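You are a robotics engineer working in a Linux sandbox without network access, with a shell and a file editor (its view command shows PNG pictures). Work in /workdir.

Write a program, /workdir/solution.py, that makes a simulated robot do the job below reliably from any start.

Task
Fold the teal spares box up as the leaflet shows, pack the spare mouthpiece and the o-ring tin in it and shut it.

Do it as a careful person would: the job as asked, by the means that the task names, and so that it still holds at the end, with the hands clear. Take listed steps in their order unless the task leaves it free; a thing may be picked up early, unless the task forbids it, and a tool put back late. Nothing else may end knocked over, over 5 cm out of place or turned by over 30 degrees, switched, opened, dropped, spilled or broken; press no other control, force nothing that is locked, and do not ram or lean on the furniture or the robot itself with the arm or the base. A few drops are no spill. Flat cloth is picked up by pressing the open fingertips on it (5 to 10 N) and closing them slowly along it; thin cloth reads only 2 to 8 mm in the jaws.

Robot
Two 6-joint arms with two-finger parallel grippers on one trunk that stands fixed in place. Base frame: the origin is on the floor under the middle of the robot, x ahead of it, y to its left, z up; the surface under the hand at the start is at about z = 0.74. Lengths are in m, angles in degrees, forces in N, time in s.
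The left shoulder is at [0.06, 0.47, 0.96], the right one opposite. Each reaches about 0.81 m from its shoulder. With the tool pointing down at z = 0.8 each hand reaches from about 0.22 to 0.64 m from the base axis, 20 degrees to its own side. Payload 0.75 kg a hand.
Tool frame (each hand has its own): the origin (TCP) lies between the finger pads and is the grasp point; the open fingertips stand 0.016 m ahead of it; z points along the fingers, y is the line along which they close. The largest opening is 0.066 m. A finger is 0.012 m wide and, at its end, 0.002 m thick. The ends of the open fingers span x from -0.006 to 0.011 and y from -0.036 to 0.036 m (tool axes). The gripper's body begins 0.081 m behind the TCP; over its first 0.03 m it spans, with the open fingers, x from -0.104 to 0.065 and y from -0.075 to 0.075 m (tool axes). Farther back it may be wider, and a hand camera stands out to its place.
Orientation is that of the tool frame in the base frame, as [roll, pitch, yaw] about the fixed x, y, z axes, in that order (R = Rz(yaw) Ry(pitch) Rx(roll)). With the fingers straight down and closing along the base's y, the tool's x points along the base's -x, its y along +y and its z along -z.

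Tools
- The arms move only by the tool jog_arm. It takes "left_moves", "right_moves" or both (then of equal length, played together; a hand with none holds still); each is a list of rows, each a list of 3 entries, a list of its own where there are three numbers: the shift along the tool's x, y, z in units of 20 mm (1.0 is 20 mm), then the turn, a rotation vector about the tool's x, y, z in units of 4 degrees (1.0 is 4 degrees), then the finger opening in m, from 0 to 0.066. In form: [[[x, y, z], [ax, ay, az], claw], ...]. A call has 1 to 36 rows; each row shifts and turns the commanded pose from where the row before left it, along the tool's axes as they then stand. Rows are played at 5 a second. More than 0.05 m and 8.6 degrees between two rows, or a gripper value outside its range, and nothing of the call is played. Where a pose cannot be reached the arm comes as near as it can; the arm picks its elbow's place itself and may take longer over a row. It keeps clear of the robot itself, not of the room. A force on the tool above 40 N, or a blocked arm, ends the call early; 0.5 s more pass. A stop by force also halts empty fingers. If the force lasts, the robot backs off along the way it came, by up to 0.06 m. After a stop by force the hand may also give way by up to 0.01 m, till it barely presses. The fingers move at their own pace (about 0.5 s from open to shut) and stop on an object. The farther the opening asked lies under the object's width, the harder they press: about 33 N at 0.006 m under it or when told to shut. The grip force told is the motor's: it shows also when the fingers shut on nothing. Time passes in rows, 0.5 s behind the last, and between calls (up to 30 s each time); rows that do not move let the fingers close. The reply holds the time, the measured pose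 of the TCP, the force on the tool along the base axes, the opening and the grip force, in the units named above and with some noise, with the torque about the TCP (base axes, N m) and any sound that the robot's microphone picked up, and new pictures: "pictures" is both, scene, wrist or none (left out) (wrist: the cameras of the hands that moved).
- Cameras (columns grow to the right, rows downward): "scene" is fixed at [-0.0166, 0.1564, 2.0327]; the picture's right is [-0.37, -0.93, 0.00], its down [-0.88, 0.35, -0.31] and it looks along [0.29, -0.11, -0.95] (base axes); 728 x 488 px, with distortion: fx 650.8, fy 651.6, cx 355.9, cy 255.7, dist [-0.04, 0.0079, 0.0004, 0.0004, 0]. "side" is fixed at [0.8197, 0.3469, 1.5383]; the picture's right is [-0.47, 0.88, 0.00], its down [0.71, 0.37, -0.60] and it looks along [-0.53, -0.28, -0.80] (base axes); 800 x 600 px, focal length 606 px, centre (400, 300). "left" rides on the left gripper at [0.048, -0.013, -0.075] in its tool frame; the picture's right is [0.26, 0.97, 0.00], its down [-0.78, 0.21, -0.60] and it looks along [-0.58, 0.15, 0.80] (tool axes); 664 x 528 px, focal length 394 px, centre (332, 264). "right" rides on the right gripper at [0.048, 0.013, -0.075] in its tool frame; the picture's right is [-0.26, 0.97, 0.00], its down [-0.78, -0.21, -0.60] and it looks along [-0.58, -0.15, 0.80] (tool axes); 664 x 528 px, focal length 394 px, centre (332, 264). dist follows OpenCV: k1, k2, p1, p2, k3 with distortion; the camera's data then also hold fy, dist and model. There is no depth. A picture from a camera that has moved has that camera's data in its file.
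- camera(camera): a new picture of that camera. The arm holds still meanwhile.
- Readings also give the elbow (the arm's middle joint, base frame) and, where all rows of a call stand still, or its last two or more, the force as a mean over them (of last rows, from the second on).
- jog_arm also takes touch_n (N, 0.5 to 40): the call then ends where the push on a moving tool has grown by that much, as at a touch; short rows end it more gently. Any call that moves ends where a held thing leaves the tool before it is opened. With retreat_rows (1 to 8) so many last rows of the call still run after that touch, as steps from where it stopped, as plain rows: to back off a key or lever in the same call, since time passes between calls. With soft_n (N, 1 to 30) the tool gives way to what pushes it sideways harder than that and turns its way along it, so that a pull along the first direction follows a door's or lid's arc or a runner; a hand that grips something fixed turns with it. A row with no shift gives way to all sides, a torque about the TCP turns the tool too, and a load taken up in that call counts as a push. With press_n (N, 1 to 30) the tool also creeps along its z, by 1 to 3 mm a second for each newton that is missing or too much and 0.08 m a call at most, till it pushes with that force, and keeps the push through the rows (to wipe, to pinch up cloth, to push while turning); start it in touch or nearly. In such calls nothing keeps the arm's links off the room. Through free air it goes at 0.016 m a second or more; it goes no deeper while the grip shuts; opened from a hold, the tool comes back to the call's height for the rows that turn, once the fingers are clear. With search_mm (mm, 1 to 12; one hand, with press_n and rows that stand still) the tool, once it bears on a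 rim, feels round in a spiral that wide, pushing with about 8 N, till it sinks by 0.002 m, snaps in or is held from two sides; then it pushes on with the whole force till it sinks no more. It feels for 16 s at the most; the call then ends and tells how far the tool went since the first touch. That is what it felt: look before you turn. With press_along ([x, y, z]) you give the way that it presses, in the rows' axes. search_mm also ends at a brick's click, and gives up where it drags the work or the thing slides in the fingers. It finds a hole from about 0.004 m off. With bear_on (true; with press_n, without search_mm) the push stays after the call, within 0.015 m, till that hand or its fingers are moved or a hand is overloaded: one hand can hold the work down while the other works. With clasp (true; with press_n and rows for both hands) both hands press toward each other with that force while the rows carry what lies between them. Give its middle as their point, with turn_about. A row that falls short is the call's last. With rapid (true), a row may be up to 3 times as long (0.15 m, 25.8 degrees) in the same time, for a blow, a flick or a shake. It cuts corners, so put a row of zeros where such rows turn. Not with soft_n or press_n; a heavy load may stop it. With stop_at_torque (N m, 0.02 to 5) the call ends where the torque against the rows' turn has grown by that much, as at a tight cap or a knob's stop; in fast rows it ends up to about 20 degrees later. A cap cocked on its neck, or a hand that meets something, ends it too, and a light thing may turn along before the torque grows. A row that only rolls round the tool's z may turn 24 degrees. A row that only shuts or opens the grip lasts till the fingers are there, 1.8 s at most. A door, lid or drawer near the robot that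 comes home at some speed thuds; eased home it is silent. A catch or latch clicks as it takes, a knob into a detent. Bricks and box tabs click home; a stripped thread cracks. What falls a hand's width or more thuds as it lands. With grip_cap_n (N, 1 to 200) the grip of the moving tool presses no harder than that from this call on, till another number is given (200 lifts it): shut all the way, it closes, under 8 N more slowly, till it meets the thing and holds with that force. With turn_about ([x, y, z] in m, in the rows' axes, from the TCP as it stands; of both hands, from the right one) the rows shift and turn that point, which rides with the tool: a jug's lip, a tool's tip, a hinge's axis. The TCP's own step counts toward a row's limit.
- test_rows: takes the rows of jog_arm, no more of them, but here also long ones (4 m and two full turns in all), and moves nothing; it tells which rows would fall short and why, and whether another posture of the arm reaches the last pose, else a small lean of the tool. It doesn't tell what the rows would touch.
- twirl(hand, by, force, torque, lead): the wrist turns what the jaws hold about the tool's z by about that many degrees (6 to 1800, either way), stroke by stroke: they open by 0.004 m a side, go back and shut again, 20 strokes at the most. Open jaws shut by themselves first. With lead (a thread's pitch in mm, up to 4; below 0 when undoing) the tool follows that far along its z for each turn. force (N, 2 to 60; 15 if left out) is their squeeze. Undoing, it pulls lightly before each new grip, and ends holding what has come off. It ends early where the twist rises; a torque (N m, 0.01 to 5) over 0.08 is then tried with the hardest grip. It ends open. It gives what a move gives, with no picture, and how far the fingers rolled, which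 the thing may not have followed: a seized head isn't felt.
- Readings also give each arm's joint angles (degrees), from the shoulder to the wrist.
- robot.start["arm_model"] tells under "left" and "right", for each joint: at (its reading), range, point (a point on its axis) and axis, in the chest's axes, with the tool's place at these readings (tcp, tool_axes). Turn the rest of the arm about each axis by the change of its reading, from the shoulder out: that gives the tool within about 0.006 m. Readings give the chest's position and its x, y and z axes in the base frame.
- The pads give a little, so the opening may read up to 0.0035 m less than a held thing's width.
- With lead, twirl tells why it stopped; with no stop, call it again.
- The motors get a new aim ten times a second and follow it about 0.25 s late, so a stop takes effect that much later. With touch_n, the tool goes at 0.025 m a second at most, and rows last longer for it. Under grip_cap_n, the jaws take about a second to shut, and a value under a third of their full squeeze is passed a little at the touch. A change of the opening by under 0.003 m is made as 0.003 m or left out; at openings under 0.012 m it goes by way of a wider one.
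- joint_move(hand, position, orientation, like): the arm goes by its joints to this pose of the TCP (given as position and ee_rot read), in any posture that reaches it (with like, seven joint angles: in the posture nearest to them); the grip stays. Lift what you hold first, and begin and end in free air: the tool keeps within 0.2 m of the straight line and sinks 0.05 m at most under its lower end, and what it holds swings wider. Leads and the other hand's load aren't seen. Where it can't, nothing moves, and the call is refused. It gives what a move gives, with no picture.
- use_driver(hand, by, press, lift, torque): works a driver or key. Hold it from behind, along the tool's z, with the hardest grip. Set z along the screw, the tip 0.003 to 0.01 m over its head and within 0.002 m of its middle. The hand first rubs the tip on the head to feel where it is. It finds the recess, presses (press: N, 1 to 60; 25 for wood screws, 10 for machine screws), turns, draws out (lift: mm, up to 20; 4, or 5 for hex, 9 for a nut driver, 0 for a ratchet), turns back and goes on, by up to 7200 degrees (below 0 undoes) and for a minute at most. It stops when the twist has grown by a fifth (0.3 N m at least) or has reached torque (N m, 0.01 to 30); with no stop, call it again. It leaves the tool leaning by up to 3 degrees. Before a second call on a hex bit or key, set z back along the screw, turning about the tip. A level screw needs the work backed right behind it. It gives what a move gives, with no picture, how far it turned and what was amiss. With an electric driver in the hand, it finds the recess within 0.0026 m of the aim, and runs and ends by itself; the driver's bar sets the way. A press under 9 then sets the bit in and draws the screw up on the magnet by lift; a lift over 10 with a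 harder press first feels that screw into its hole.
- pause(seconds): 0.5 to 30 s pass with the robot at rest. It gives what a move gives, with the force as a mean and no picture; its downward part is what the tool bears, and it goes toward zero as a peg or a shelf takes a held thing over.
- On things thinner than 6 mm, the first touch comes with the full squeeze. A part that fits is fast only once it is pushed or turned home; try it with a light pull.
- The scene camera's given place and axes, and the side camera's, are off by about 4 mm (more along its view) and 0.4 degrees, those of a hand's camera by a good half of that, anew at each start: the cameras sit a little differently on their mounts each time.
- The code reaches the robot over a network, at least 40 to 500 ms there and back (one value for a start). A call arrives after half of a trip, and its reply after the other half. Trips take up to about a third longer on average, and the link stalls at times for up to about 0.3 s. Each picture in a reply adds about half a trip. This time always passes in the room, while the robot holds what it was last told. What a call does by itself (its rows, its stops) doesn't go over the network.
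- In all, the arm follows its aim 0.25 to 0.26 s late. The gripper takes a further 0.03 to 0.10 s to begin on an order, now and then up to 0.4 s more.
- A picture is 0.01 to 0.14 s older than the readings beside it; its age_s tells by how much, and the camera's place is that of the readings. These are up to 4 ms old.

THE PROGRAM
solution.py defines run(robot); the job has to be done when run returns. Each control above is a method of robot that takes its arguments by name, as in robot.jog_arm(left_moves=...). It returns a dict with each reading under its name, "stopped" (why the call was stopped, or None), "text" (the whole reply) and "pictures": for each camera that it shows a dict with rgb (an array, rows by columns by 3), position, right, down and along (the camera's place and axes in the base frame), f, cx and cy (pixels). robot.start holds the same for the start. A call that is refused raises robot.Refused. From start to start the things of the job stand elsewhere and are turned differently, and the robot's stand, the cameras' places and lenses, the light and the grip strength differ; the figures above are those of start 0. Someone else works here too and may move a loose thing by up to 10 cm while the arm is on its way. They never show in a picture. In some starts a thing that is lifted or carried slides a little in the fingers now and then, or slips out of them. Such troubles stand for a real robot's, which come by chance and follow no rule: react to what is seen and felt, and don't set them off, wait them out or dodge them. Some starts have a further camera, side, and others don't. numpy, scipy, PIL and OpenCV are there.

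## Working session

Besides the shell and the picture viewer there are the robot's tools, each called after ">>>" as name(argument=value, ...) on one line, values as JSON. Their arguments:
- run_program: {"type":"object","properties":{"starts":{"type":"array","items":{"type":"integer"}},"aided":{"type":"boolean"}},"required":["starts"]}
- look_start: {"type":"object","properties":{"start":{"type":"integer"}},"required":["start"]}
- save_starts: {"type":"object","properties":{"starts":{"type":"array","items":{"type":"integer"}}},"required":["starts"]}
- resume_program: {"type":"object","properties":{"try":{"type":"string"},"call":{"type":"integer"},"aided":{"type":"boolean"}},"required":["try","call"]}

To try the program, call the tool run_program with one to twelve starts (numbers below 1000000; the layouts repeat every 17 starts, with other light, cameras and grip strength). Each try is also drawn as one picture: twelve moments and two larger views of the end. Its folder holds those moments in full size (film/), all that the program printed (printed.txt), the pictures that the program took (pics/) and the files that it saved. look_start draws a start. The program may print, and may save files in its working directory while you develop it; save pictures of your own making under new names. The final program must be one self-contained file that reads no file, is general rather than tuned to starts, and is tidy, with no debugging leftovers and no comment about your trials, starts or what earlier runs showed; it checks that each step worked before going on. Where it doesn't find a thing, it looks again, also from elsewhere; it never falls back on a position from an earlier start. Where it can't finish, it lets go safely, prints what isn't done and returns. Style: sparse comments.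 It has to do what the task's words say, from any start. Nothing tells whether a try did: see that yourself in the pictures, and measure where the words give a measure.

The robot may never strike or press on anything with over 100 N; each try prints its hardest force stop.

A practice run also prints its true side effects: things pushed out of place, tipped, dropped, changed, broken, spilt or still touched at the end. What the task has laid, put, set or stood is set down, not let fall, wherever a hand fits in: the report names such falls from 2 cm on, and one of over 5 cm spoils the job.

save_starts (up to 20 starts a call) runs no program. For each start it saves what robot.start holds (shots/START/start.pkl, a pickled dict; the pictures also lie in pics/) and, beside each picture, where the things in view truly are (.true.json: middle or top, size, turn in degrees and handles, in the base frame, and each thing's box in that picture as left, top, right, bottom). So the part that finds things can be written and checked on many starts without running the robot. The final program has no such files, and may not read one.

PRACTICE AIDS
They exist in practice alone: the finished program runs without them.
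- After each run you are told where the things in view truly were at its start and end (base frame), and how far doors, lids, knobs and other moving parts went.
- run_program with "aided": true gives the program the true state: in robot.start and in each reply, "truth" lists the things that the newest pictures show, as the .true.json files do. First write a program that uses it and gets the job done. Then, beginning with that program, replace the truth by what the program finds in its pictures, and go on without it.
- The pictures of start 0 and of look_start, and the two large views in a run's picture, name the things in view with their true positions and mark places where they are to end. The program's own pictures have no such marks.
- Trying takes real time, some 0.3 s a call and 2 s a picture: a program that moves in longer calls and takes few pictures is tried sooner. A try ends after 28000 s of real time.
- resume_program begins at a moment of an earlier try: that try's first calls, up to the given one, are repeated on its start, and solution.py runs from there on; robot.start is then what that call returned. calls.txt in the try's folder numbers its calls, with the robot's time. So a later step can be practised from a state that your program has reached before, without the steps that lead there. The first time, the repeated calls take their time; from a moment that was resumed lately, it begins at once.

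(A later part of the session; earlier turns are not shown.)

>>> run_program(starts=[8,16,21,19,25,23], aided=true)

```text
start 8: the program ran to its end; ended at 547 s after 287 calls; force stops 0; side effects: none; picture: runs/066_start8/film.png
truly, at the start (base frame, m): teal spares box middle [0.478, -0.002, 0.741], turned -10.0 degrees; spare mouthpiece middle [0.455, 0.326, 0.749], turned 5.0 degrees; teal spares box inside top [0.478, 0.0, 0.742], turned -10.0 degrees; o-ring tin middle [0.46, -0.217, 0.748], turned -93.0 degrees; teal spares box left back ear middle [0.387, 0.102, 0.741], turned to 0.0 degrees (shut 90.0, open 0.0); teal spares box left lid wing middle [0.412, 0.185, 0.741], turned to 0.0 degrees (shut 90.0, open 0.0); teal spares box left side middle [0.371, 0.017, 0.741], turned to -0.0 degrees (shut 90.0, open 0.0); teal spares box left front ear middle [0.357, -0.068, 0.741], turned to -0.0 degrees (shut 90.0, open 0.0); teal spares box inner wall middle [0.453, -0.145, 0.741], turned to -0.0 degrees (shut 90.0, open 0.0); teal spares box wall top middle [0.458, -0.116, 0.741], turned to -0.0 degrees (shut 90.0, open 0.0); teal spares box back wall middle [0.493, 0.084, 0.741], turned to -0.0 degrees (shut 90.0, open 0.0); teal spares box lid middle [0.507, 0.166, 0.741], turned to -0.0 degrees (shut 90.0, open 0.0); teal spares box front wall middle [0.463, -0.087, 0.741], turned to -0.0 degrees (shut 90.0, open 0.0); teal spares box lid flap middle [0.521, 0.243, 0.741], turned to -0.0 degrees (shut 90.0, open 0.0); teal spares box right front ear middle [0.569, -0.105, 0.741], turned to -0.0 degrees (shut 90.0, open 0.0); teal spares box right lid wing middle [0.604, 0.152, 0.741], turned to 0.0 degrees (shut 90.0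, open 0.0)
truly, at the end (base frame, m): teal spares box middle [0.323, 0.01, 0.742], turned 61.0 degrees; spare mouthpiece middle [0.455, 0.326, 0.749], turned 5.0 degrees; teal spares box inside top [0.322, 0.011, 0.743], turned 61.0 degrees; o-ring tin middle [0.33, -0.276, 0.748], turned -93.0 degrees; teal spares box left front ear middle [0.356, -0.107, 0.768], turned to -10.7 degrees (shut 90.0, open 0.0); teal spares box right back ear middle [0.312, 0.14, 0.767], turned to -59.8 degrees (shut 90.0, open 0.0); teal spares box right side middle [0.363, 0.084, 0.769], turned to 84.1 degrees (shut 90.0, open 0.0); teal spares box left side middle [0.284, -0.061, 0.768], turned to 89.7 degrees (shut 90.0, open 0.0); teal spares box right front ear middle [0.401, 0.03, 0.772], turned to 86.2 degrees (shut 90.0, open 0.0); teal spares box wall top middle [0.425, -0.045, 0.742], turned to 0.4 degrees (shut 90.0, open 0.0); teal spares box inner wall middle [0.45, -0.059, 0.743], turned to -0.0 degrees (shut 90.0, open 0.0); teal spares box front wall middle [0.399, -0.031, 0.742], turned to 0.4 degrees (shut 90.0, open 0.0); teal spares box right lid wing middle [0.218, 0.179, 0.74], turned to 0.6 degrees (shut 90.0, open 0.0); teal spares box back wall middle [0.247, 0.052, 0.741], turned to -1.1 degrees (shut 90.0, open 0.0); teal spares box left back ear middle [0.205, -0.032, 0.768], turned to -26.0 degrees (shut 90.0, open 0.0); teal spares box lid middle [0.174, 0.092, 0.739], turned to -0.7 degrees (shut 90.0, open 0.0)
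truly, parts that move: teal spares box left back ear turns from 90 (shut) to 0 (open) degrees: 0 at the start, -53.8 to 0.2 on the way, -26 at the end; teal spares box left lid wing turns from 90 (shut) to 0 (open) degrees: 0 at the start, 0 to 0.8 on the way, 0.8 at the end; teal spares box left side turns from 90 (shut) to 0 (open) degrees: -0 at the start, -0 to 156.1 on the way, 89.7 at the end; teal spares box left front ear turns from 90 (shut) to 0 (open) degrees: -0 at the start, -48.6 to -0 on the way, -10.7 at the end; teal spares box inner wall turns from 90 (shut) to 0 (open) degrees: -0 at the start, -0 to -0 on the way, -0 at the end; teal spares box wall top turns from 90 (shut) to 0 (open) degrees: -0 at the start, -0 to 0.5 on the way, 0.4 at the end; teal spares box back wall turns from 90 (shut) to 0 (open) degrees: -0 at the start, -3.8 to 0.7 on the way, -1.1 at the end; teal spares box lid turns from 90 (shut) to 0 (open) degrees: -0 at the start, -0.7 to 2.6 on the way, -0.7 at the end
fold an ear: stopped in row 29 (right hand): the arm was blocked; the commanded pose is now the measured one
slide the blank into reach: the right hand cannot reach
fold an ear: the right hand cannot reach
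Stopped: the right hand cannot reach. Not done: fold the ears; latch the front wall; fold the back wall, wings and flap; pack the mouthpiece; pack the tin; shut the lid.
retries: ['slide the blank into reach x2', 'lift a side wall x2', 'fold a side wall x2', 'slide the blank into reach x3', 'fold an ear x2'] calls 287 pics 79 real 831s cpu 74s 08:32:03

start 16: the program ran to its end; ended at 663 s after 344 calls; force stops 2, the hardest at 49 N; side effects: none; picture: runs/066_start16/film.png
truly, at the start (base frame, m): teal spares box middle [0.336, -0.025, 0.741], turned -3.0 degrees; spare mouthpiece middle [0.355, 0.3, 0.749], turned 17.0 degrees; teal spares box inside top [0.336, -0.024, 0.742], turned -3.0 degrees; o-ring tin middle [0.282, -0.252, 0.748], turned -129.0 degrees; teal spares box lid middle [0.345, 0.145, 0.741], turned to -0.0 degrees (shut 90.0, open 0.0); teal spares box right lid wing middle [0.443, 0.143, 0.741], turned to 0.0 degrees (shut 90.0, open 0.0); teal spares box lid flap middle [0.349, 0.223, 0.741], turned to -0.0 degrees (shut 90.0, open 0.0); teal spares box back wall middle [0.341, 0.062, 0.741], turned to -0.0 degrees (shut 90.0, open 0.0); teal spares box right back ear middle [0.448, 0.055, 0.741], turned to 0.0 degrees (shut 90.0, open 0.0); teal spares box left lid wing middle [0.248, 0.153, 0.741], turned to 0.0 degrees (shut 90.0, open 0.0); teal spares box left back ear middle [0.233, 0.067, 0.741], turned to 0.0 degrees (shut 90.0, open 0.0); spares box leaflet middle [0.64, 0.107, 0.873], turned -98.0 degrees; teal spares box right side middle [0.444, -0.03, 0.741], turned to -0.0 degrees (shut 90.0, open 0.0); teal spares box left side middle [0.228, -0.019, 0.741], turned to -0.0 degrees (shut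 90.0, open 0.0); teal spares box inner wall middle [0.328, -0.17, 0.741], turned to -0.0 degrees (shut 90.0, open 0.0); teal spares box wall top middle [0.33, -0.141, 0.741], turned to -0.0 degrees (shut 90.0, open 0.0)
truly, at the end (base frame, m): teal spares box middle [0.341, -0.018, 0.741], turned -1.0 degrees; spare mouthpiece middle [0.355, 0.3, 0.749], turned 17.0 degrees; teal spares box inside top [0.341, -0.017, 0.742], turned -1.0 degrees; o-ring tin middle [0.331, -0.277, 0.748], turned -128.0 degrees; teal spares box lid middle [0.344, 0.151, 0.741], turned to 0.0 degrees (shut 90.0, open 0.0); teal spares box inner wall middle [0.338, -0.163, 0.741], turned to 0.1 degrees (shut 90.0, open 0.0); teal spares box wall top middle [0.339, -0.134, 0.741], turned to -0.1 degrees (shut 90.0, open 0.0); teal spares box right back ear middle [0.394, 0.039, 0.767], turned to 87.9 degrees (shut 90.0, open 0.0); teal spares box left front ear middle [0.287, -0.076, 0.768], turned to 87.5 degrees (shut 90.0, open 0.0); teal spares box left back ear middle [0.248, 0.066, 0.768], turned to -26.0 degrees (shut 90.0, open 0.0); teal spares box right front ear middle [0.391, -0.078, 0.767], turned to 87.5 degrees (shut 90.0, open 0.0); teal spares box back wall middle [0.342, 0.068, 0.741], turned to -0.0 degrees (shut 90.0, open 0.0); teal spares box lid flap middle [0.345, 0.23, 0.741], turned to 0.1 degrees (shut 90.0, open 0.0); teal spares box front wall middle [0.339, -0.105, 0.741], turned to -0.0 degrees (shut 90.0, open 0.0); teal spares box right lid wing middle [0.441, 0.153, 0.741], turned to 0.3 degrees (shut 90.0, open 0.0); teal spares box left lid wing middle [0.246, 0.156, 0.741], turned to 0.3 degrees (shut 90.0, open 0.0)
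truly, parts that move: teal spares box lid turns from 90 (shut) to 0 (open) degrees: -0 at the start, -0.1 to 2.5 on the way, 0 at the end; teal spares box right lid wing turns from 90 (shut) to 0 (open) degrees: 0 at the start, 0 to 0.3 on the way, 0.3 at the end; teal spares box lid flap turns from 90 (shut) to 0 (open) degrees: -0 at the start, -0 to 0.1 on the way, 0.1 at the end; teal spares box back wall turns from 90 (shut) to 0 (open) degrees: -0 at the start, -3.3 to 0.3 on the way, -0 at the end; teal spares box right back ear turns from 90 (shut) to 0 (open) degrees: 0 at the start, -45.7 to 151.1 on the way, 87.9 at the end; teal spares box left lid wing turns from 90 (shut) to 0 (open) degrees: 0 at the start, 0 to 0.3 on the way, 0.3 at the end; teal spares box left back ear turns from 90 (shut) to 0 (open) degrees: 0 at the start, -53.5 to 0.2 on the way, -26 at the end; teal spares box right side turns from 90 (shut) to 0 (open) degrees: -0 at the start, -0 to 154.6 on the way, 90.6 at the end
fold an ear: out of reach
slide the blank into reach: stopped in row 3 (right hand): the force on the tool passed its limit at 49 N (the readings are from after the stop); the commanded pose is now the measured one
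fold an ear: out of reach
fold an ear: out of reach
fold an ear: out of reach
Stopped: could not fold an ear. Not done: fold the ears; latch the front wall; fold the back wall, wings and flap; pack the mouthpiece; pack the tin; shut the lid.
retries: ['slide the blank into reach x2', 'lift a side wall x2', 'fold an ear x4'] calls 344 pics 87 real 928s cpu 34s 08:32:04

start 21: the program ran to its end; ended at 862 s after 462 calls; force stops 1, the hardest at 40 N; side effects: parcel front is still touched; parcel inner is still touched; picture: runs/066_start21/film.png
truly, at the start (base frame, m): teal spares box middle [0.404, 0.055, 0.741], turned -15.0 degrees; spare mouthpiece middle [0.45, 0.399, 0.749], turned -6.0 degrees; teal spares box inside top [0.405, 0.056, 0.742], turned -15.0 degrees; o-ring tin middle [0.459, -0.164, 0.748], turned -66.0 degrees; teal spares box left lid wing middle [0.355, 0.247, 0.741], turned to 0.0 degrees (shut 90.0, open 0.0); teal spares box left back ear middle [0.322, 0.166, 0.741], turned to 0.0 degrees (shut 90.0, open 0.0); teal spares box left front ear middle [0.278, -0.001, 0.741], turned to -0.0 degrees (shut 90.0, open 0.0); teal spares box lid middle [0.448, 0.219, 0.741], turned to -0.0 degrees (shut 90.0, open 0.0); teal spares box back wall middle [0.427, 0.139, 0.741], turned to -0.0 degrees (shut 90.0, open 0.0); teal spares box wall top middle [0.374, -0.057, 0.741], turned to -0.0 degrees (shut 90.0, open 0.0); teal spares box inner wall middle [0.367, -0.085, 0.741], turned to -0.0 degrees (shut 90.0, open 0.0); teal spares box front wall middle [0.382, -0.029, 0.741], turned to -0.0 degrees (shut 90.0, open 0.0); teal spares box lid flap middle [0.468, 0.295, 0.741], turned to -0.0 degrees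 (shut 90.0, open 0.0); teal spares box left side middle [0.3, 0.083, 0.741], turned to -0.0 degrees (shut 90.0, open 0.0); teal spares box right lid wing middle [0.543, 0.197, 0.741], turned to 0.0 degrees (shut 90.0, open 0.0); teal spares box right back ear middle [0.531, 0.111, 0.741], turned to 0.0 degrees (shut 90.0, open 0.0)
truly, at the end (base frame, m): teal spares box middle [0.347, 0.024, 0.741], turned -6.0 degrees; spare mouthpiece middle [0.45, 0.399, 0.749], turned -6.0 degrees; teal spares box inside top [0.347, 0.025, 0.742], turned -6.0 degrees; o-ring tin middle [0.33, -0.278, 0.748], turned -64.0 degrees; teal spares box wall top middle [0.342, -0.033, 0.795], turned to 92.9 degrees (shut 90.0, open 0.0); teal spares box front wall middle [0.341, -0.036, 0.768], turned to 90.0 degrees (shut 90.0, open 0.0); teal spares box inner wall middle [0.342, -0.031, 0.768], turned to 87.7 degrees (shut 90.0, open 0.0); teal spares box left front ear middle [0.29, -0.029, 0.768], turned to 89.6 degrees (shut 90.0, open 0.0); teal spares box right front ear middle [0.393, -0.039, 0.768], turned to 89.6 degrees (shut 90.0, open 0.0); teal spares box left lid wing middle [0.264, 0.169, 0.821], turned to 8.3 degrees (shut 90.0, open 0.0); teal spares box left side middle [0.267, 0.031, 0.768], turned to 90.2 degrees (shut 90.0, open 0.0); teal spares box right side middle [0.428, 0.016, 0.768], turned to 89.5 degrees (shut 90.0, open 0.0); teal spares box lid flap middle [0.365, 0.207, 0.88], turned to -0.2 degrees (shut 90.0, open 0.0); teal spares box left back ear middle [0.301, 0.086, 0.768], turned to 89.9 degrees (shut 90.0, open 0.0); teal spares box right back ear middle [0.405, 0.076, 0.768], turned to 88.8 degrees (shut 90.0, open 0.0); teal spares box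 lid middle [0.361, 0.16, 0.816], turned to 20.3 degrees (shut 90.0, open 0.0)
truly, parts that move: teal spares box left lid wing turns from 90 (shut) to 0 (open) degrees: 0 at the start, -1.7 to 27 on the way, 8.3 at the end; teal spares box left back ear turns from 90 (shut) to 0 (open) degrees: 0 at the start, -55.5 to 152 on the way, 89.9 at the end; teal spares box left front ear turns from 90 (shut) to 0 (open) degrees: -0 at the start, -45 to 150.2 on the way, 89.6 at the end; teal spares box lid turns from 90 (shut) to 0 (open) degrees: -0 at the start, -0.3 to 40.4 on the way, 20.3 at the end; teal spares box back wall turns from 90 (shut) to 0 (open) degrees: -0 at the start, -2.3 to 90.5 on the way, 31.7 at the end; teal spares box wall top turns from 90 (shut) to 0 (open) degrees: -0 at the start, -0.8 to 101.7 on the way, 92.9 at the end; teal spares box inner wall turns from 90 (shut) to 0 (open) degrees: -0 at the start, -0 to 105.1 on the way, 87.7 at the end; teal spares box front wall turns from 90 (shut) to 0 (open) degrees: -0 at the start, -5.3 to 90.5 on the way, 90 at the end
fold an ear: out of reach
slide the blank into reach: stopped in row 3 (right hand): the force on the tool passed its limit at 40 N (the readings are from after the stop); the commanded pose is now the measured one
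fold a wing: out of reach
Stopped: out of reach. Not done: fold the back wall, wings and flap; pack the mouthpiece; pack the tin; shut the lid.
The hands could not be taken clear: out of reach.
retries: ['slide the blank into reach x2', 'fold an ear x2', 'latch the front wall x2', 'raise the back wall x2', 'fold a wing x2'] calls 462 pics 111 real 1339s cpu 53s 08:32:04

start 19: the program ran to its end; ended at 1027 s after 529 calls; force stops 1, the hardest at 47 N; side effects: none; picture: runs/066_start19/film.png
truly, at the start (base frame, m): teal spares box middle [0.277, 0.1, 0.741], turned -23.0 degrees; spare mouthpiece middle [0.32, 0.405, 0.749], turned 0.0 degrees; teal spares box inside top [0.277, 0.101, 0.742], turned -23.0 degrees; o-ring tin middle [0.325, -0.131, 0.748], turned -89.0 degrees; teal spares box lid flap middle [0.373, 0.329, 0.741], turned to -0.0 degrees (shut 90.0, open 0.0); teal spares box right front ear middle [0.343, -0.021, 0.741], turned to -0.0 degrees (shut 90.0, open 0.0); teal spares box wall top middle [0.232, -0.007, 0.741], turned to -0.0 degrees (shut 90.0, open 0.0); teal spares box front wall middle [0.243, 0.02, 0.741], turned to -0.0 degrees (shut 90.0, open 0.0); teal spares box inner wall middle [0.221, -0.034, 0.741], turned to -0.0 degrees (shut 90.0, open 0.0); teal spares box left lid wing middle [0.254, 0.297, 0.741], turned to 0.0 degrees (shut 90.0, open 0.0); teal spares box lid middle [0.342, 0.257, 0.741], turned to -0.0 degrees (shut 90.0, open 0.0); teal spares box right side middle [0.377, 0.058, 0.741], turned to -0.0 degrees (shut 90.0, open 0.0); teal spares box right lid wing middle [0.434, 0.222, 0.741], turned to 0.0 degrees (shut 90.0, open 0.0); teal spares box left front ear middle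 [0.144, 0.062, 0.741], turned to -0.0 degrees (shut 90.0, open 0.0); teal spares box left side middle [0.177, 0.142, 0.741], turned to -0.0 degrees (shut 90.0, open 0.0); teal spares box right back ear middle [0.409, 0.138, 0.741], turned to 0.0 degrees (shut 90.0, open 0.0)
truly, at the end (base frame, m): teal spares box middle [0.361, -0.04, 0.741], turned -2.0 degrees; spare mouthpiece middle [0.32, 0.405, 0.749], turned 0.0 degrees; teal spares box inside top [0.361, -0.038, 0.742], turned -2.0 degrees; o-ring tin middle [0.321, -0.278, 0.748], turned -89.0 degrees; teal spares box wall top middle [0.358, -0.097, 0.795], turned to 89.9 degrees (shut 90.0, open 0.0); teal spares box left front ear middle [0.307, -0.095, 0.768], turned to 89.6 degrees (shut 90.0, open 0.0); teal spares box inner wall middle [0.358, -0.094, 0.768], turned to 89.3 degrees (shut 90.0, open 0.0); teal spares box front wall middle [0.358, -0.099, 0.768], turned to 89.5 degrees (shut 90.0, open 0.0); teal spares box left side middle [0.28, -0.036, 0.768], turned to 90.2 degrees (shut 90.0, open 0.0); teal spares box lid flap middle [0.372, 0.209, 0.741], turned to 0.0 degrees (shut 90.0, open 0.0); teal spares box right front ear middle [0.41, -0.099, 0.768], turned to 89.6 degrees (shut 90.0, open 0.0); teal spares box left back ear middle [0.311, 0.019, 0.768], turned to 91.2 degrees (shut 90.0, open 0.0); teal spares box right side middle [0.442, -0.043, 0.768], turned to 90.1 degrees (shut 90.0, open 0.0); teal spares box lid middle [0.368, 0.13, 0.741], turned to 0.0 degrees (shut 90.0, open 0.0); teal spares box right back ear middle [0.415, 0.017, 0.768], turned to 87.1 degrees (shut 90.0, open 0.0); teal spares box right lid wing middle [0.466, 0.129, 0.741], turned to 0.2 degrees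 (shut 90.0, open 0.0)
truly, parts that move: teal spares box lid flap turns from 90 (shut) to 0 (open) degrees: -0 at the start, -0.1 to 0.2 on the way, 0 at the end; teal spares box right front ear turns from 90 (shut) to 0 (open) degrees: -0 at the start, -37.3 to 147.3 on the way, 89.6 at the end; teal spares box wall top turns from 90 (shut) to 0 (open) degrees: -0 at the start, -1.2 to 101.9 on the way, 89.9 at the end; teal spares box front wall turns from 90 (shut) to 0 (open) degrees: -0 at the start, -5.9 to 90.5 on the way, 89.5 at the end; teal spares box inner wall turns from 90 (shut) to 0 (open) degrees: -0 at the start, -0 to 108.1 on the way, 89.3 at the end; teal spares box left lid wing turns from 90 (shut) to 0 (open) degrees: 0 at the start, 0 to 0.4 on the way, 0.3 at the end; teal spares box lid turns from 90 (shut) to 0 (open) degrees: -0 at the start, -0.4 to 4.6 on the way, 0 at the end; teal spares box right side turns from 90 (shut) to 0 (open) degrees: -0 at the start, -0 to 152.3 on the way, 90.1 at the end
fold an ear: out of reach
slide the blank into reach: stopped in row 3 (right hand): the force on the tool passed its limit at 47 N (the readings are from after the stop); the commanded pose is now the measured one
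Stopped: could not raise the back wall. Not done: fold the back wall, wings and flap; pack the mouthpiece; pack the tin; shut the lid.
retries: ['lift a side wall x2', 'fold an ear x2', 'latch the front wall x2', 'raise the back wall x8'] calls 529 pics 133 real 1510s cpu 62s 08:32:29

start 25: the program ran to its end; ended at 666 s after 373 calls; force stops 2, the hardest at 43 N; side effects: none; picture: runs/066_start25/film.png
truly, at the start (base frame, m): teal spares box middle [0.478, -0.001, 0.741], turned -10.0 degrees; spare mouthpiece middle [0.455, 0.326, 0.749], turned 5.0 degrees; teal spares box inside top [0.478, 0.0, 0.742], turned -10.0 degrees; o-ring tin middle [0.461, -0.217, 0.748], turned -93.0 degrees; teal spares box left lid wing middle [0.412, 0.186, 0.741], turned to 0.0 degrees (shut 90.0, open 0.0); teal spares box left back ear middle [0.387, 0.102, 0.741], turned to 0.0 degrees (shut 90.0, open 0.0); teal spares box lid middle [0.507, 0.166, 0.741], turned to -0.0 degrees (shut 90.0, open 0.0); teal spares box lid flap middle [0.521, 0.243, 0.741], turned to -0.0 degrees (shut 90.0, open 0.0); teal spares box left front ear middle [0.357, -0.068, 0.741], turned to -0.0 degrees (shut 90.0, open 0.0); teal spares box back wall middle [0.493, 0.084, 0.741], turned to -0.0 degrees (shut 90.0, open 0.0); teal spares box left side middle [0.371, 0.017, 0.741], turned to -0.0 degrees (shut 90.0, open 0.0); teal spares box wall top middle [0.458, -0.116, 0.741], turned to -0.0 degrees (shut 90.0, open 0.0); teal spares box inner wall middle [0.453, -0.144, 0.741], turned to -0.0 degrees (shut 90.0, open 0.0); teal spares box front wall middle [0.463, -0.087, 0.741], turned to -0.0 degrees (shut 90.0, open 0.0); teal spares box right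 lid wing middle [0.604, 0.152, 0.741], turned to 0.0 degrees (shut 90.0, open 0.0); teal spares box right back ear middle [0.599, 0.065, 0.741], turned to 0.0 degrees (shut 90.0, open 0.0)
truly, at the end (base frame, m): teal spares box middle [0.342, -0.022, 0.741], turned -2.0 degrees; spare mouthpiece middle [0.455, 0.326, 0.749], turned 5.0 degrees; teal spares box inside top [0.342, -0.021, 0.742], turned -2.0 degrees; o-ring tin middle [0.328, -0.279, 0.748], turned -93.0 degrees; teal spares box inner wall middle [0.337, -0.167, 0.741], turned to 0.2 degrees (shut 90.0, open 0.0); teal spares box wall top middle [0.338, -0.138, 0.741], turned to -0.1 degrees (shut 90.0, open 0.0); teal spares box left front ear middle [0.287, -0.079, 0.769], turned to 87.0 degrees (shut 90.0, open 0.0); teal spares box right front ear middle [0.392, -0.082, 0.768], turned to 87.6 degrees (shut 90.0, open 0.0); teal spares box lid middle [0.348, 0.147, 0.741], turned to 0.0 degrees (shut 90.0, open 0.0); teal spares box front wall middle [0.339, -0.109, 0.741], turned to -0.1 degrees (shut 90.0, open 0.0); teal spares box right back ear middle [0.396, 0.034, 0.768], turned to 87.5 degrees (shut 90.0, open 0.0); teal spares box left back ear middle [0.25, 0.064, 0.767], turned to -28.3 degrees (shut 90.0, open 0.0); teal spares box back wall middle [0.345, 0.065, 0.741], turned to 0.0 degrees (shut 90.0, open 0.0); teal spares box lid flap middle [0.351, 0.226, 0.741], turned to 0.2 degrees (shut 90.0, open 0.0); teal spares box right lid wing middle [0.446, 0.147, 0.741], turned to 0.3 degrees (shut 90.0, open 0.0); teal spares box left lid wing middle [0.251, 0.154, 0.741], turned to 0.2 degrees (shut 90.0, open 0.0)
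truly, parts that move: teal spares box left lid wing turns from 90 (shut) to 0 (open) degrees: 0 at the start, 0 to 0.3 on the way, 0.2 at the end; teal spares box left back ear turns from 90 (shut) to 0 (open) degrees: 0 at the start, -53.1 to 0.2 on the way, -28.3 at the end; teal spares box lid turns from 90 (shut) to 0 (open) degrees: -0 at the start, -0.1 to 6 on the way, 0 at the end; teal spares box lid flap turns from 90 (shut) to 0 (open) degrees: -0 at the start, -0 to 0.2 on the way, 0.2 at the end; teal spares box left front ear turns from 90 (shut) to 0 (open) degrees: -0 at the start, -46.8 to 150.4 on the way, 87 at the end; teal spares box back wall turns from 90 (shut) to 0 (open) degrees: -0 at the start, -7.8 to 0.5 on the way, 0 at the end; teal spares box left side turns from 90 (shut) to 0 (open) degrees: -0 at the start, -0 to 155.9 on the way, 88.5 at the end; teal spares box wall top turns from 90 (shut) to 0 (open) degrees: -0 at the start, -0.7 to 1.2 on the way, -0.1 at the end
fold an ear: out of reach
slide the blank into reach: stopped in row 3 (right hand): the force on the tool passed its limit at 43 N (the readings are from after the stop); the commanded pose is now the measured one
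fold an ear: out of reach
fold an ear: out of reach
fold an ear: out of reach
Stopped: could not fold an ear. Not done: fold the ears; latch the front wall; fold the back wall, wings and flap; pack the mouthpiece; pack the tin; shut the lid.
retries: ['fold a side wall x2', 'slide the blank into reach x3', 'slide the blank into reach x2', 'fold an ear x4'] calls 373 pics 97 real 939s cpu 55s 08:32:30

start 23: the program ran to its end; ended at 1222 s after 578 calls; force stops 2, the hardest at 42 N; side effects: none; picture: runs/066_start23/film.png
truly, at the start (base frame, m): teal spares box middle [0.371, -0.112, 0.741], turned 0.0 degrees; spare mouthpiece middle [0.346, 0.234, 0.749], turned -3.0 degrees; teal spares box inside top [0.371, -0.111, 0.742], turned 0.0 degrees; o-ring tin middle [0.37, -0.315, 0.748], turned -90.0 degrees; teal spares box inner wall middle [0.37, -0.257, 0.741], turned to -0.0 degrees (shut 90.0, open 0.0); teal spares box wall top middle [0.37, -0.228, 0.741], turned to -0.0 degrees (shut 90.0, open 0.0); teal spares box front wall middle [0.371, -0.199, 0.741], turned to -0.0 degrees (shut 90.0, open 0.0); teal spares box right front ear middle [0.478, -0.2, 0.741], turned to -0.0 degrees (shut 90.0, open 0.0); teal spares box left front ear middle [0.263, -0.198, 0.741], turned to -0.0 degrees (shut 90.0, open 0.0); teal spares box right side middle [0.479, -0.113, 0.741], turned to -0.0 degrees (shut 90.0, open 0.0); teal spares box left side middle [0.263, -0.112, 0.741], turned to -0.0 degrees (shut 90.0, open 0.0); blue hose middle [0.502, -0.455, 0.744]; teal spares box left lid wing middle [0.275, 0.061, 0.741], turned to 0.0 degrees (shut 90.0, open 0.0); teal spares box left back ear middle [0.264, -0.026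, 0.741], turned to 0.0 degrees (shut 90.0, open 0.0); teal spares box lid middle [0.372, 0.057, 0.741], turned to -0.0 degrees (shut 90.0, open 0.0); teal spares box back wall middle [0.372, -0.026, 0.741], turned to -0.0 degrees (shut 90.0, open 0.0)
truly, at the end (base frame, m): teal spares box middle [0.364, -0.034, 0.741], turned -2.0 degrees; spare mouthpiece middle [0.387, 0.328, 0.749], turned -4.0 degrees; teal spares box inside top [0.364, -0.033, 0.742], turned -2.0 degrees; o-ring tin middle [0.37, -0.315, 0.748], turned -90.0 degrees; teal spares box wall top middle [0.362, -0.091, 0.795], turned to 90.4 degrees (shut 90.0, open 0.0); teal spares box left front ear middle [0.311, -0.09, 0.767], turned to 89.6 degrees (shut 90.0, open 0.0); teal spares box inner wall middle [0.362, -0.089, 0.768], turned to 88.8 degrees (shut 90.0, open 0.0); teal spares box front wall middle [0.362, -0.094, 0.768], turned to 89.5 degrees (shut 90.0, open 0.0); teal spares box left side middle [0.284, -0.031, 0.768], turned to 91.0 degrees (shut 90.0, open 0.0); teal spares box right front ear middle [0.414, -0.093, 0.768], turned to 89.6 degrees (shut 90.0, open 0.0); teal spares box lid flap middle [0.372, 0.214, 0.741], turned to 0.0 degrees (shut 90.0, open 0.0); teal spares box left back ear middle [0.314, 0.024, 0.767], turned to 91.0 degrees (shut 90.0, open 0.0); teal spares box right side middle [0.445, -0.036, 0.768], turned to 89.9 degrees (shut 90.0, open 0.0); teal spares box right back ear middle [0.418, 0.023, 0.768], turned to 86.7 degrees (shut 90.0, open 0.0); teal spares box lid middle [0.369, 0.136, 0.741], turned to 0.0 degrees (shut 90.0, open 0.0); teal spares box right lid wing middle [0.467, 0.136, 0.741], turned to 0.2 degrees (shut 90.0, open 0.0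)
truly, parts that move: teal spares box inner wall turns from 90 (shut) to 0 (open) degrees: -0 at the start, -0 to 107.6 on the way, 88.8 at the end; teal spares box wall top turns from 90 (shut) to 0 (open) degrees: -0 at the start, -0.7 to 101.2 on the way, 90.4 at the end; teal spares box front wall turns from 90 (shut) to 0 (open) degrees: -0 at the start, -7.6 to 90.5 on the way, 89.5 at the end; teal spares box right front ear turns from 90 (shut) to 0 (open) degrees: -0 at the start, -34.6 to 147.5 on the way, 89.6 at the end; teal spares box left front ear turns from 90 (shut) to 0 (open) degrees: -0 at the start, -46.7 to 151 on the way, 89.6 at the end; teal spares box right side turns from 90 (shut) to 0 (open) degrees: -0 at the start, -0 to 151.7 on the way, 89.9 at the end; teal spares box left side turns from 90 (shut) to 0 (open) degrees: -0 at the start, -0 to 157 on the way, 91 at the end; teal spares box left lid wing turns from 90 (shut) to 0 (open) degrees: 0 at the start, 0 to 0.5 on the way, 0.3 at the end
fold an ear: out of reach
fold an ear: stopped in row 4 (right hand): the force on the tool passed its limit at 42 N (the readings are from after the stop); the commanded pose is now the measured one
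fold an ear: out of reach
slide the blank into reach: stopped in row 3 (right hand): the force on the tool passed its limit at 42 N (the readings are from after the stop); the commanded pose is now the measured one
Stopped: could not raise the back wall. Not done: fold the back wall, wings and flap; pack the mouthpiece; pack the tin; shut the lid.
retries: ['slide the blank into reach x2', 'slide the blank into reach x2', 'fold an ear x4', 'latch the front wall x2', 'raise the back wall x8'] calls 578 pics 146 real 1780s cpu 78s 08:32:05
```

```bash
cd /workdir
cut -c1-175 runs/066_start19/log.txt | sed -n 22,140p
```

```text
#65 survey l [331 -13 24.3] e(4.2 -0.8 -0.0) n1 122/5
#67 survey l [331 -13 24.3] e(4.4 -0.4 0.0) n1 62/3
#69 survey l [331 -13 24.2] e(4.2 -0.8 0.1) n1 85/3
#71 survey l [331 -13 24.2] e(4.0 -0.4 0.2) n1 92/4
#73 survey l [331 -13 24.3] e(3.9 -0.9 0.1) B-0~3 n1 121/5
#77 survey r [331 -13 24.2] e(3.5 -0.7 0.1) B-0~3 n1 141/2
#79 survey r [331 -13 24.2] e(3.5 -0.7 0.1) B-0~3 n1 64/6
#81 survey r [331 -13 24.2] e(3.3 -0.4 0.0) B-0~3 W-0~3 n1 107/3
#83 survey r [331 -13 24.2] e(3.4 -0.4 0.1) B-0~3 W-0~3 n1 124/0
#85 survey r [331 -13 24.2] e(3.6 -0.4 0.1) B-0~3 W-0~3 n1 140/2
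#91 lift_edge l [331 -13 24.2] e(4.1 -0.5 0.0) B-0~3 W-0~3 n1 85/3
#101 > ls [331 -13 24.1] e(3.9 -0.1 0.2) S+8 B-0~3 W-0~3 n2 274/12
MARK lift a side wall 101
#105 fold l [331 -13 24.1] e(4.0 0.1 0.2) B-0~3 W-0~3 n1 86/4
#116 > lrs [332 -12 24.2] e(4.7 0.2 0.1) S+92 F+-17 B+-17 B-0~3 W-0~3 n8 444/37
MARK fold a side wall 116
#120 lift_edge r [332 -12 24.1] e(4.2 -0.2 0.2) S+90(+2) B-0~3 W--0~3 n1 70/7
#130 > rs [332 -12 24.1] e(3.7 -0.0 0.1) S-9(-8) B-0~4 W--0~3 n2 145/11
#134 lift_edge r [332 -12 24.1] e(3.7 0.1 0.1) S-9(-8) B-0~4 W--0~3 n1 69/8
#144 > rs [331 -13 23.8] e(4.5 0.5 0.3) S-20(-4)~3 B-0~4 W--0~3 n2 140/11
MARK lift a side wall 144
#148 fold r [331 -13 23.8] e(4.4 0.7 0.2) S-20(-4)~3 B-0~4 W--0~4 n1 66/8
#159 > lrs [331 -14 23.5] e(4.2 0.5 0.2) S-94 F--25 B--32 W-0~3 n8 438/77
MARK fold a side wall 159
MARK STEP 2 159
#163 stage s [331 -14 23.6] e(3.9 0.6 0.2) W--1~3 n3 80/27
#172 > lrs [340 -14 3.1] e(3.9 0.9 0.1) n5 522/59
MARK slide the blank into reach 172
#176 fold r [340 -14 3.1] e(3.6 0.8 0.1) n1 198/12
#189 > lrs [341 -15 2.9] e(3.8 0.6 0.2) F+87 n7 526/50
MARK fold an ear 189
#194 fold r [341 -15 2.9] e(3.1 0.5 0.1) n1 23/4
#208 > lrs [340 -14 2.7] e(3.5 0.0 0.2) S-91 F-89 n3 524/75
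MARK fold an ear 208
#212 fold l [340 -14 2.7] e(3.1 0.8 -0.4) n3 120/35
#225 > lrs [342 -12 2.7] e(3.1 0.7 0.2) S+92 B+88(+2) n3 518/69
MARK fold an ear 225
#229 fold l [342 -12 2.7] e(2.4 1.2 0.1) S+90(+2) n1 58/7
   #234 TEXT left hand out of reach, approached as far as the arm can: row 4 (row 4: joint 6 at its end (1 is at the shoulder); short by 0.004 m and 4.0 degrees)
#234 FAILED fold an ear out of reach
#246 > lrs [330 -30 0.5] e(4.6 2.4 0.2) IW0(-3) B+88(+3) B--26 n13 519/75
#250 stage s [330 -30 0.5] e(3.8 1.5 0.2) IW0(-3) B+88(+3) n3 102/31
   #252 STOP stopped in row 3 (right hand): the force on the tool passed its limit at 47 N (the reading
#252 FAILED slide the blank into reach stopped in row 3 (right hand): the force on the tool passed its limit at 47 N (the readings are from after the stop); the commanded pose
#264 > lrs [342 -18 -0.3] e(1.4 -0.5 -0.0) FW-0(+3) IW0(-4) n1 570/53
MARK slide the blank into reach 264
#269 fold l [342 -18 -0.3] e(-0.3 -1.4 -0.0) FW-0(+3) IW0(-4) n1 65/11
#283 > lrs [340 -18 0.3] e(2.2 1.0 0.1) FW-1(+4) IW0(-6) S+92 B-92 n3 544/46
MARK fold an ear 283
MARK STEP 3 283
#284 spot mouthpiece scene None  MISSED [0.32, 0.405, 0.749]
#285 spot tin scene None  MISSED [0.321, -0.278, 0.748]
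#289 lift_edge r [340 -18 0.3] e(2.9 1.2 0.0) FW-1(+2) IW0(-6) S+90(+1) n3 37/8
#305 > rs [340 -18 0.5] e(2.4 1.3 0.1) WT4(+5)~6 IW13(-3)~5 W-1 n2 218/13
MARK lift the front wall 305
#309 roll s [340 -18 0.5] e(2.0 1.4 0.1) WT4(+5)~6 IW13(-3)~5 n1 203/8
   #324 TEXT heard: click, click
#332 > lrs [339 -16 0.4] e(1.8 0.5 0.1) FW90(-2) WT87(+14)~7 IW92(-2)~8 S+92 F+90(-1) S-92 n4 544/50
#336 press_home s [339 -16 0.5] e(1.1 1.0 -0.2) WT87(+13)~7 IW92(-2)~8 S+90(+2) S-90(+2) B-92(+2) n1 122/8
#344 > lrs [338 -14 0.4] e(1.6 0.8 -0.2) WT90(+11)~7 IW90~8 S+92 S-92 n4 555/44
MARK latch the front wall 344
MARK STEP 4 344
#345 spot mouthpiece scene None  MISSED [0.32, 0.405, 0.749]
#346 spot tin scene None  MISSED [0.321, -0.278, 0.748]
#350 slide r [338 -14 0.4] e(-0.7 1.6 -0.7) S+90 S-90 n2 73/14
#359 get_under_lid l [347 -41 -0.2] e(-0.7 -0.7 -0.1) LID-0(-2) B-92(+2) n1 55/6
#371 get_under_lid ls [348 -42 -0.6] e(1.0 0.9 -0.0) B-92(+2) n2 310/15
#374 > ls [348 -42 -0.6] e(0.9 0.9 -0.0) B+87(+3) B-92(+2) n3 293/19
#380 get_under_lid l [349 -41 -1.0] e(-0.4 -0.5 0.1) B+87(+3) B-92(+2) n1 56/7
#392 get_under_lid ls [351 -41 -1.1] e(0.5 0.9 -0.2) B+87(+3) B-91(+2) n2 353/11
#395 > ls [351 -41 -1.1] e(0.9 0.9 -0.0) B+87(+3) B-91(+2) W-2 n3 299/10
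#401 get_under_lid l [353 -40 -1.4] e(-0.4 0.3 0.0) B+87(+3) B-91(+2) n1 57/8
#413 get_under_lid ls [354 -39 -1.4] e(0.5 1.1 -0.2) B+87(+3) B-91(+2) n2 352/14
#416 > ls [355 -39 -1.6] e(0.4 1.0 0.0) B+87(+4) B-91(+2) n3 299/9
#422 get_under_lid l [355 -39 -1.7] e(-0.1 0.5 0.1) B+87(+4) B-91(+2)~3 n1 57/9
#434 get_under_lid ls [358 -38 -1.9] e(-0.0 1.3 -0.1) B+87(+4) B-91(+2)~3 W-4 n2 355/13
#437 > ls [358 -38 -2.0] e(0.3 1.1 0.0) B+87(+4) B-91(+2)~3 n3 296/13
#444 get_under_lid l [350 -42 -1.0] e(-0.7 1.2 0.2) B+87(+4) B-91(+2)~3 n1 58/7
#456 get_under_lid ls [349 -44 -1.1] e(-0.0 1.4 0.1) B+87(+4) B-91(+2)~3 n2 353/10
#459 > ls [349 -44 -1.0] e(-0.0 1.1 -0.0) B+87(+4) B-91(+2)~3 n3 291/14
#465 get_under_lid l [351 -43 -1.7] e(-1.4 0.8 0.2) B+87(+4) B-91(+2)~3 n1 58/10
#477 get_under_lid ls [352 -43 -2.0] e(-0.6 1.6 0.0) B+87(+4) B-91(+2)~3 n2 352/13
#480 > ls [352 -43 -2.0] e(-0.2 1.3 0.1) B+87(+4) B-91(+2)~3 W-6 n3 294/10
#486 get_under_lid l [353 -43 -2.2] e(-1.1 1.1 0.1) B+87(+4) B-91(+2)~3 n3 56/12
#498 get_under_lid ls [355 -42 -2.3] e(-0.8 1.5 0.0) B+87(+4) B-91(+2)~3 n2 355/10
#501 > ls [355 -42 -2.3] e(-0.4 1.5 0.0) B+87(+4) B-91(+2)~4 n3 295/10
#507 get_under_lid l [356 -42 -2.6] e(-1.2 0.9 0.1) B+87(+4) B-91(+2)~4 n3 56/12
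#519 get_under_lid ls [357 -41 -2.8] e(-0.8 1.4 0.1) WT91(-2) B+87(+4) B-91(+3)~4 n2 354/13
#522 > ls [357 -41 -2.8] e(-0.3 1.4 0.2) WT91(-2) B+87(+4) B-91(+3)~4 n3 292/10
retries: ['lift a side wall x2', 'fold an ear x2', 'latch the front wall x2', 'raise the back wall x8'] calls 529 pics 133 real 1510s cpu 62s 08:32:29
```

```bash
cd /workdir && for s in 23 21; do echo == $s; grep -E "FAILED|STOP|TEXT|MARK STEP|get_under|pinch|S[+-][0-9]+.* F[+-]-" runs/066_start$s/log.txt | cut -c1-210 | head -40; done; sed -n '359,372p' runs/066_start19/calls.txt | cut -c1-250; ls runs/066_start19
```

```text
== 23
MARK STEP 0 27
MARK STEP 1 48
#116 > lrs [374 -16 23.6] e(-0.8 -0.2 0.0) S+92 F+-15 B+-15 n8 498/27
#145 > lrs [373 -18 23.3] e(-0.9 -0.5 0.1) S+91 S-94 F--24 B--31 n8 472/38
MARK STEP 2 145
   #233 TEXT left hand out of reach, approached as far as the arm can: row 3 (row 3: joint 6 at its end (1 is at the shoulder); short by 0.003 m and 3.0 degrees)
#233 FAILED fold an ear out of reach
   #251 STOP stopped in row 4 (right hand): the force on the tool passed its limit at 42 N (the reading
#251 FAILED fold an ear stopped in row 4 (right hand): the force on the tool passed its limit at 42 N (the readings are from after the stop); the commanded pose is now the measured one
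   #272 TEXT left hand out of reach, approached as far as the arm can: row 2 (row 2: joint 6 at its end (1 is at the shoulder); short by 0.007 m and 5.0 degrees)
#272 FAILED fold an ear out of reach
   #290 STOP stopped in row 3 (right hand): the force on the tool passed its limit at 42 N (the reading
#290 FAILED slide the blank into reach stopped in row 3 (right hand): the force on the tool passed its limit at 42 N (the readings are from after the stop); the commanded pose is now the measured one
MARK STEP 3 334
   #374 TEXT heard: click, click
MARK STEP 4 394
#409 get_under_lid l [350 -37 -0.0] e(-3.3 -3.6 0.0) LID0(-3) S+90 B-91(+2) n1 55/0
#421 get_under_lid ls [350 -39 -0.4] e(-3.4 -2.0 -0.2) B-91(+3) n2 299/8
#430 get_under_lid l [351 -38 -0.5] e(-4.3 -2.4 -0.3) B+87(+3) F-90 B-91(+3) n1 56/0
#442 get_under_lid ls [353 -38 -0.7] e(-4.6 -2.2 -0.5) B+87(+3) B-91(+3) n2 350/1
#451 get_under_lid l [353 -37 -1.0] e(-4.4 -2.1 -0.1) B+87(+3) B-91(+3) n1 56/0
#463 get_under_lid ls [354 -37 -1.2] e(-4.4 -2.0 -0.3) FW90(-2) B+87(+3) B-91(+3) n2 352/1
#472 get_under_lid l [355 -37 -1.2] e(-5.0 -2.2 -0.3) FW90(-2) B+87(+4) B-91(+3)~3 n1 57/0
#484 get_under_lid ls [356 -36 -1.3] e(-4.7 -2.0 -0.5) FW90(-2) B+87(+4) B-91(+3)~3 n2 351/3
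#493 get_under_lid l [356 -36 -1.4] e(-4.7 -2.0 -0.2) FW90(-2) B+87(+4) B-91(+3)~3 n1 57/0
#505 get_under_lid ls [357 -36 -1.7] e(-4.8 -2.1 -0.3) FW90(-3) B+87(+4) B-91(+3)~3 n2 353/1
#514 get_under_lid l [358 -36 -1.7] e(-4.8 -1.8 -0.1) FW90(-3) B+87(+4) B-91(+3)~3 n1 56/0
#526 get_under_lid ls [359 -35 -1.9] e(-4.9 -1.7 -0.4) FW90(-3) WT91(-2) B+87(+4) B-91(+3)~3 n2 354/0
#535 get_under_lid l [360 -35 -1.9] e(-5.3 -1.7 -0.3) FW90(-3) B+87(+4) B-91(+3)~3 n1 56/0
#547 get_under_lid ls [361 -35 -2.1] e(-5.3 -2.0 -0.3) FW90(-3) WT91(-2) B+87(+4) B-91(+3)~3 n2 350/3
#556 get_under_lid l [361 -35 -2.1] e(-5.2 -1.4 -0.2) FW90(-3) WT91(-2) B+87(+4) B-91(+3)~4 n1 56/0
#568 get_under_lid ls [362 -34 -2.3] e(-5.2 -1.8 -0.4) FW90(-3) WT91(-2) B+87(+5) B-91(+3)~4 n2 354/0
== 21
MARK STEP 0 27
MARK STEP 1 48
#116 > lrs [375 -11 22.7] e(1.4 0.3 0.2) S+92 F+-17 B+-17 n8 538/29
#145 > lrs [374 -11 22.4] e(0.9 0.2 0.1) S-93 F--23 B--30 n8 545/54
MARK STEP 2 145
   #233 TEXT left hand out of reach, approached as far as the arm can: row 2 (row 2: joint 6 at its end (1 is at the shoulder); short by 0.003 m and 1.0 degrees)
#233 FAILED fold an ear out of reach
   #238 TEXT right hand out of reach, approached as far as the arm can: row 1 (row 1: the arm can't take that pose from this posture; short by 0.0 m and 4.0 degrees)
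   #251 STOP stopped in row 3 (right hand): the force on the tool passed its limit at 40 N (the reading
#251 FAILED slide the blank into reach stopped in row 3 (right hand): the force on the tool passed its limit at 40 N (the readings are from after the stop); the commanded pose is now the measured one
MARK STEP 3 282
   #325 TEXT heard: click, click
MARK STEP 4 345
#360 get_under_lid l [344 -40 -1.2] e(-2.1 -2.1 0.1) n1 52/0
#372 get_under_lid ls [347 -45 -1.8] e(-0.6 0.3 -0.1) B-89(+2) n2 308/20
#381 get_under_lid l [348 -47 -3.4] e(-1.6 0.3 0.2) B+87(+2) B-89(+2) n1 53/1
#393 get_under_lid ls [350 -52 -4.2] e(-0.9 0.4 -0.1) BW10 LID8 FL2 B+87(+3) B-89(+2) n2 315/22
   #444 TEXT left hand out of reach, approached as far as the arm can: row 8 (row 8: joint 6 at its end (1 is at the shoulder); short by 0.003 m and 5.0 degrees)
#444 FAILED fold a wing out of reach
   #447 TEXT left hand out of reach, approached as far as the arm can: row 1 (row 1: joint 6 at its end (1 is at the shoulder); short by 0.018 m and 1.0 degrees)
   #450 TEXT left hand out of reach, approached as far as the arm can: row 1 (row 1: joint 6 at its end (1 is at the shoulder); short by 0.017 m and 1.0 degrees)
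   #453 TEXT left hand out of reach, approached as far as the arm can: row 1 (row 1: joint 6 at its end (1 is at the shoulder); short by 0.017 m and 1.0 degrees)
   #456 TEXT left hand out of reach, approached as far as the arm can: row 1 (row 1: joint 6 at its end (1 is at the shoulder); short by 0.017 m and 1.0 degrees)
   #459 TEXT left hand out of reach, approached as far as the arm can: row 1 (row 1: joint 6 at its end (1 is at the shoulder); short by 0.019 m and 1.0 degrees)
   #462 TEXT left hand out of reach, approached as far as the arm can: row 1 (row 1: joint 6 at its end (1 is at the shoulder); short by 0.019 m and 1.0 degrees)
359 724.3 s camera
360 725.9 s jog_arm
361 727.5 s jog_arm
362 729.1 s jog_arm
363 731.2 s jog_arm
364 739.9 s pause
365 741.5 s jog_arm
366 742.6 s jog_arm
367 744.1 s jog_arm
368 745.9 s jog_arm
369 750.2 s jog_arm
370 750.4 s camera
371 750.7 s camera
372 753.0 s jog_arm
calls.txt
film
film.png
log.txt
looks.pkl
pics
printed.txt
snaps.pkl
solution.py
```

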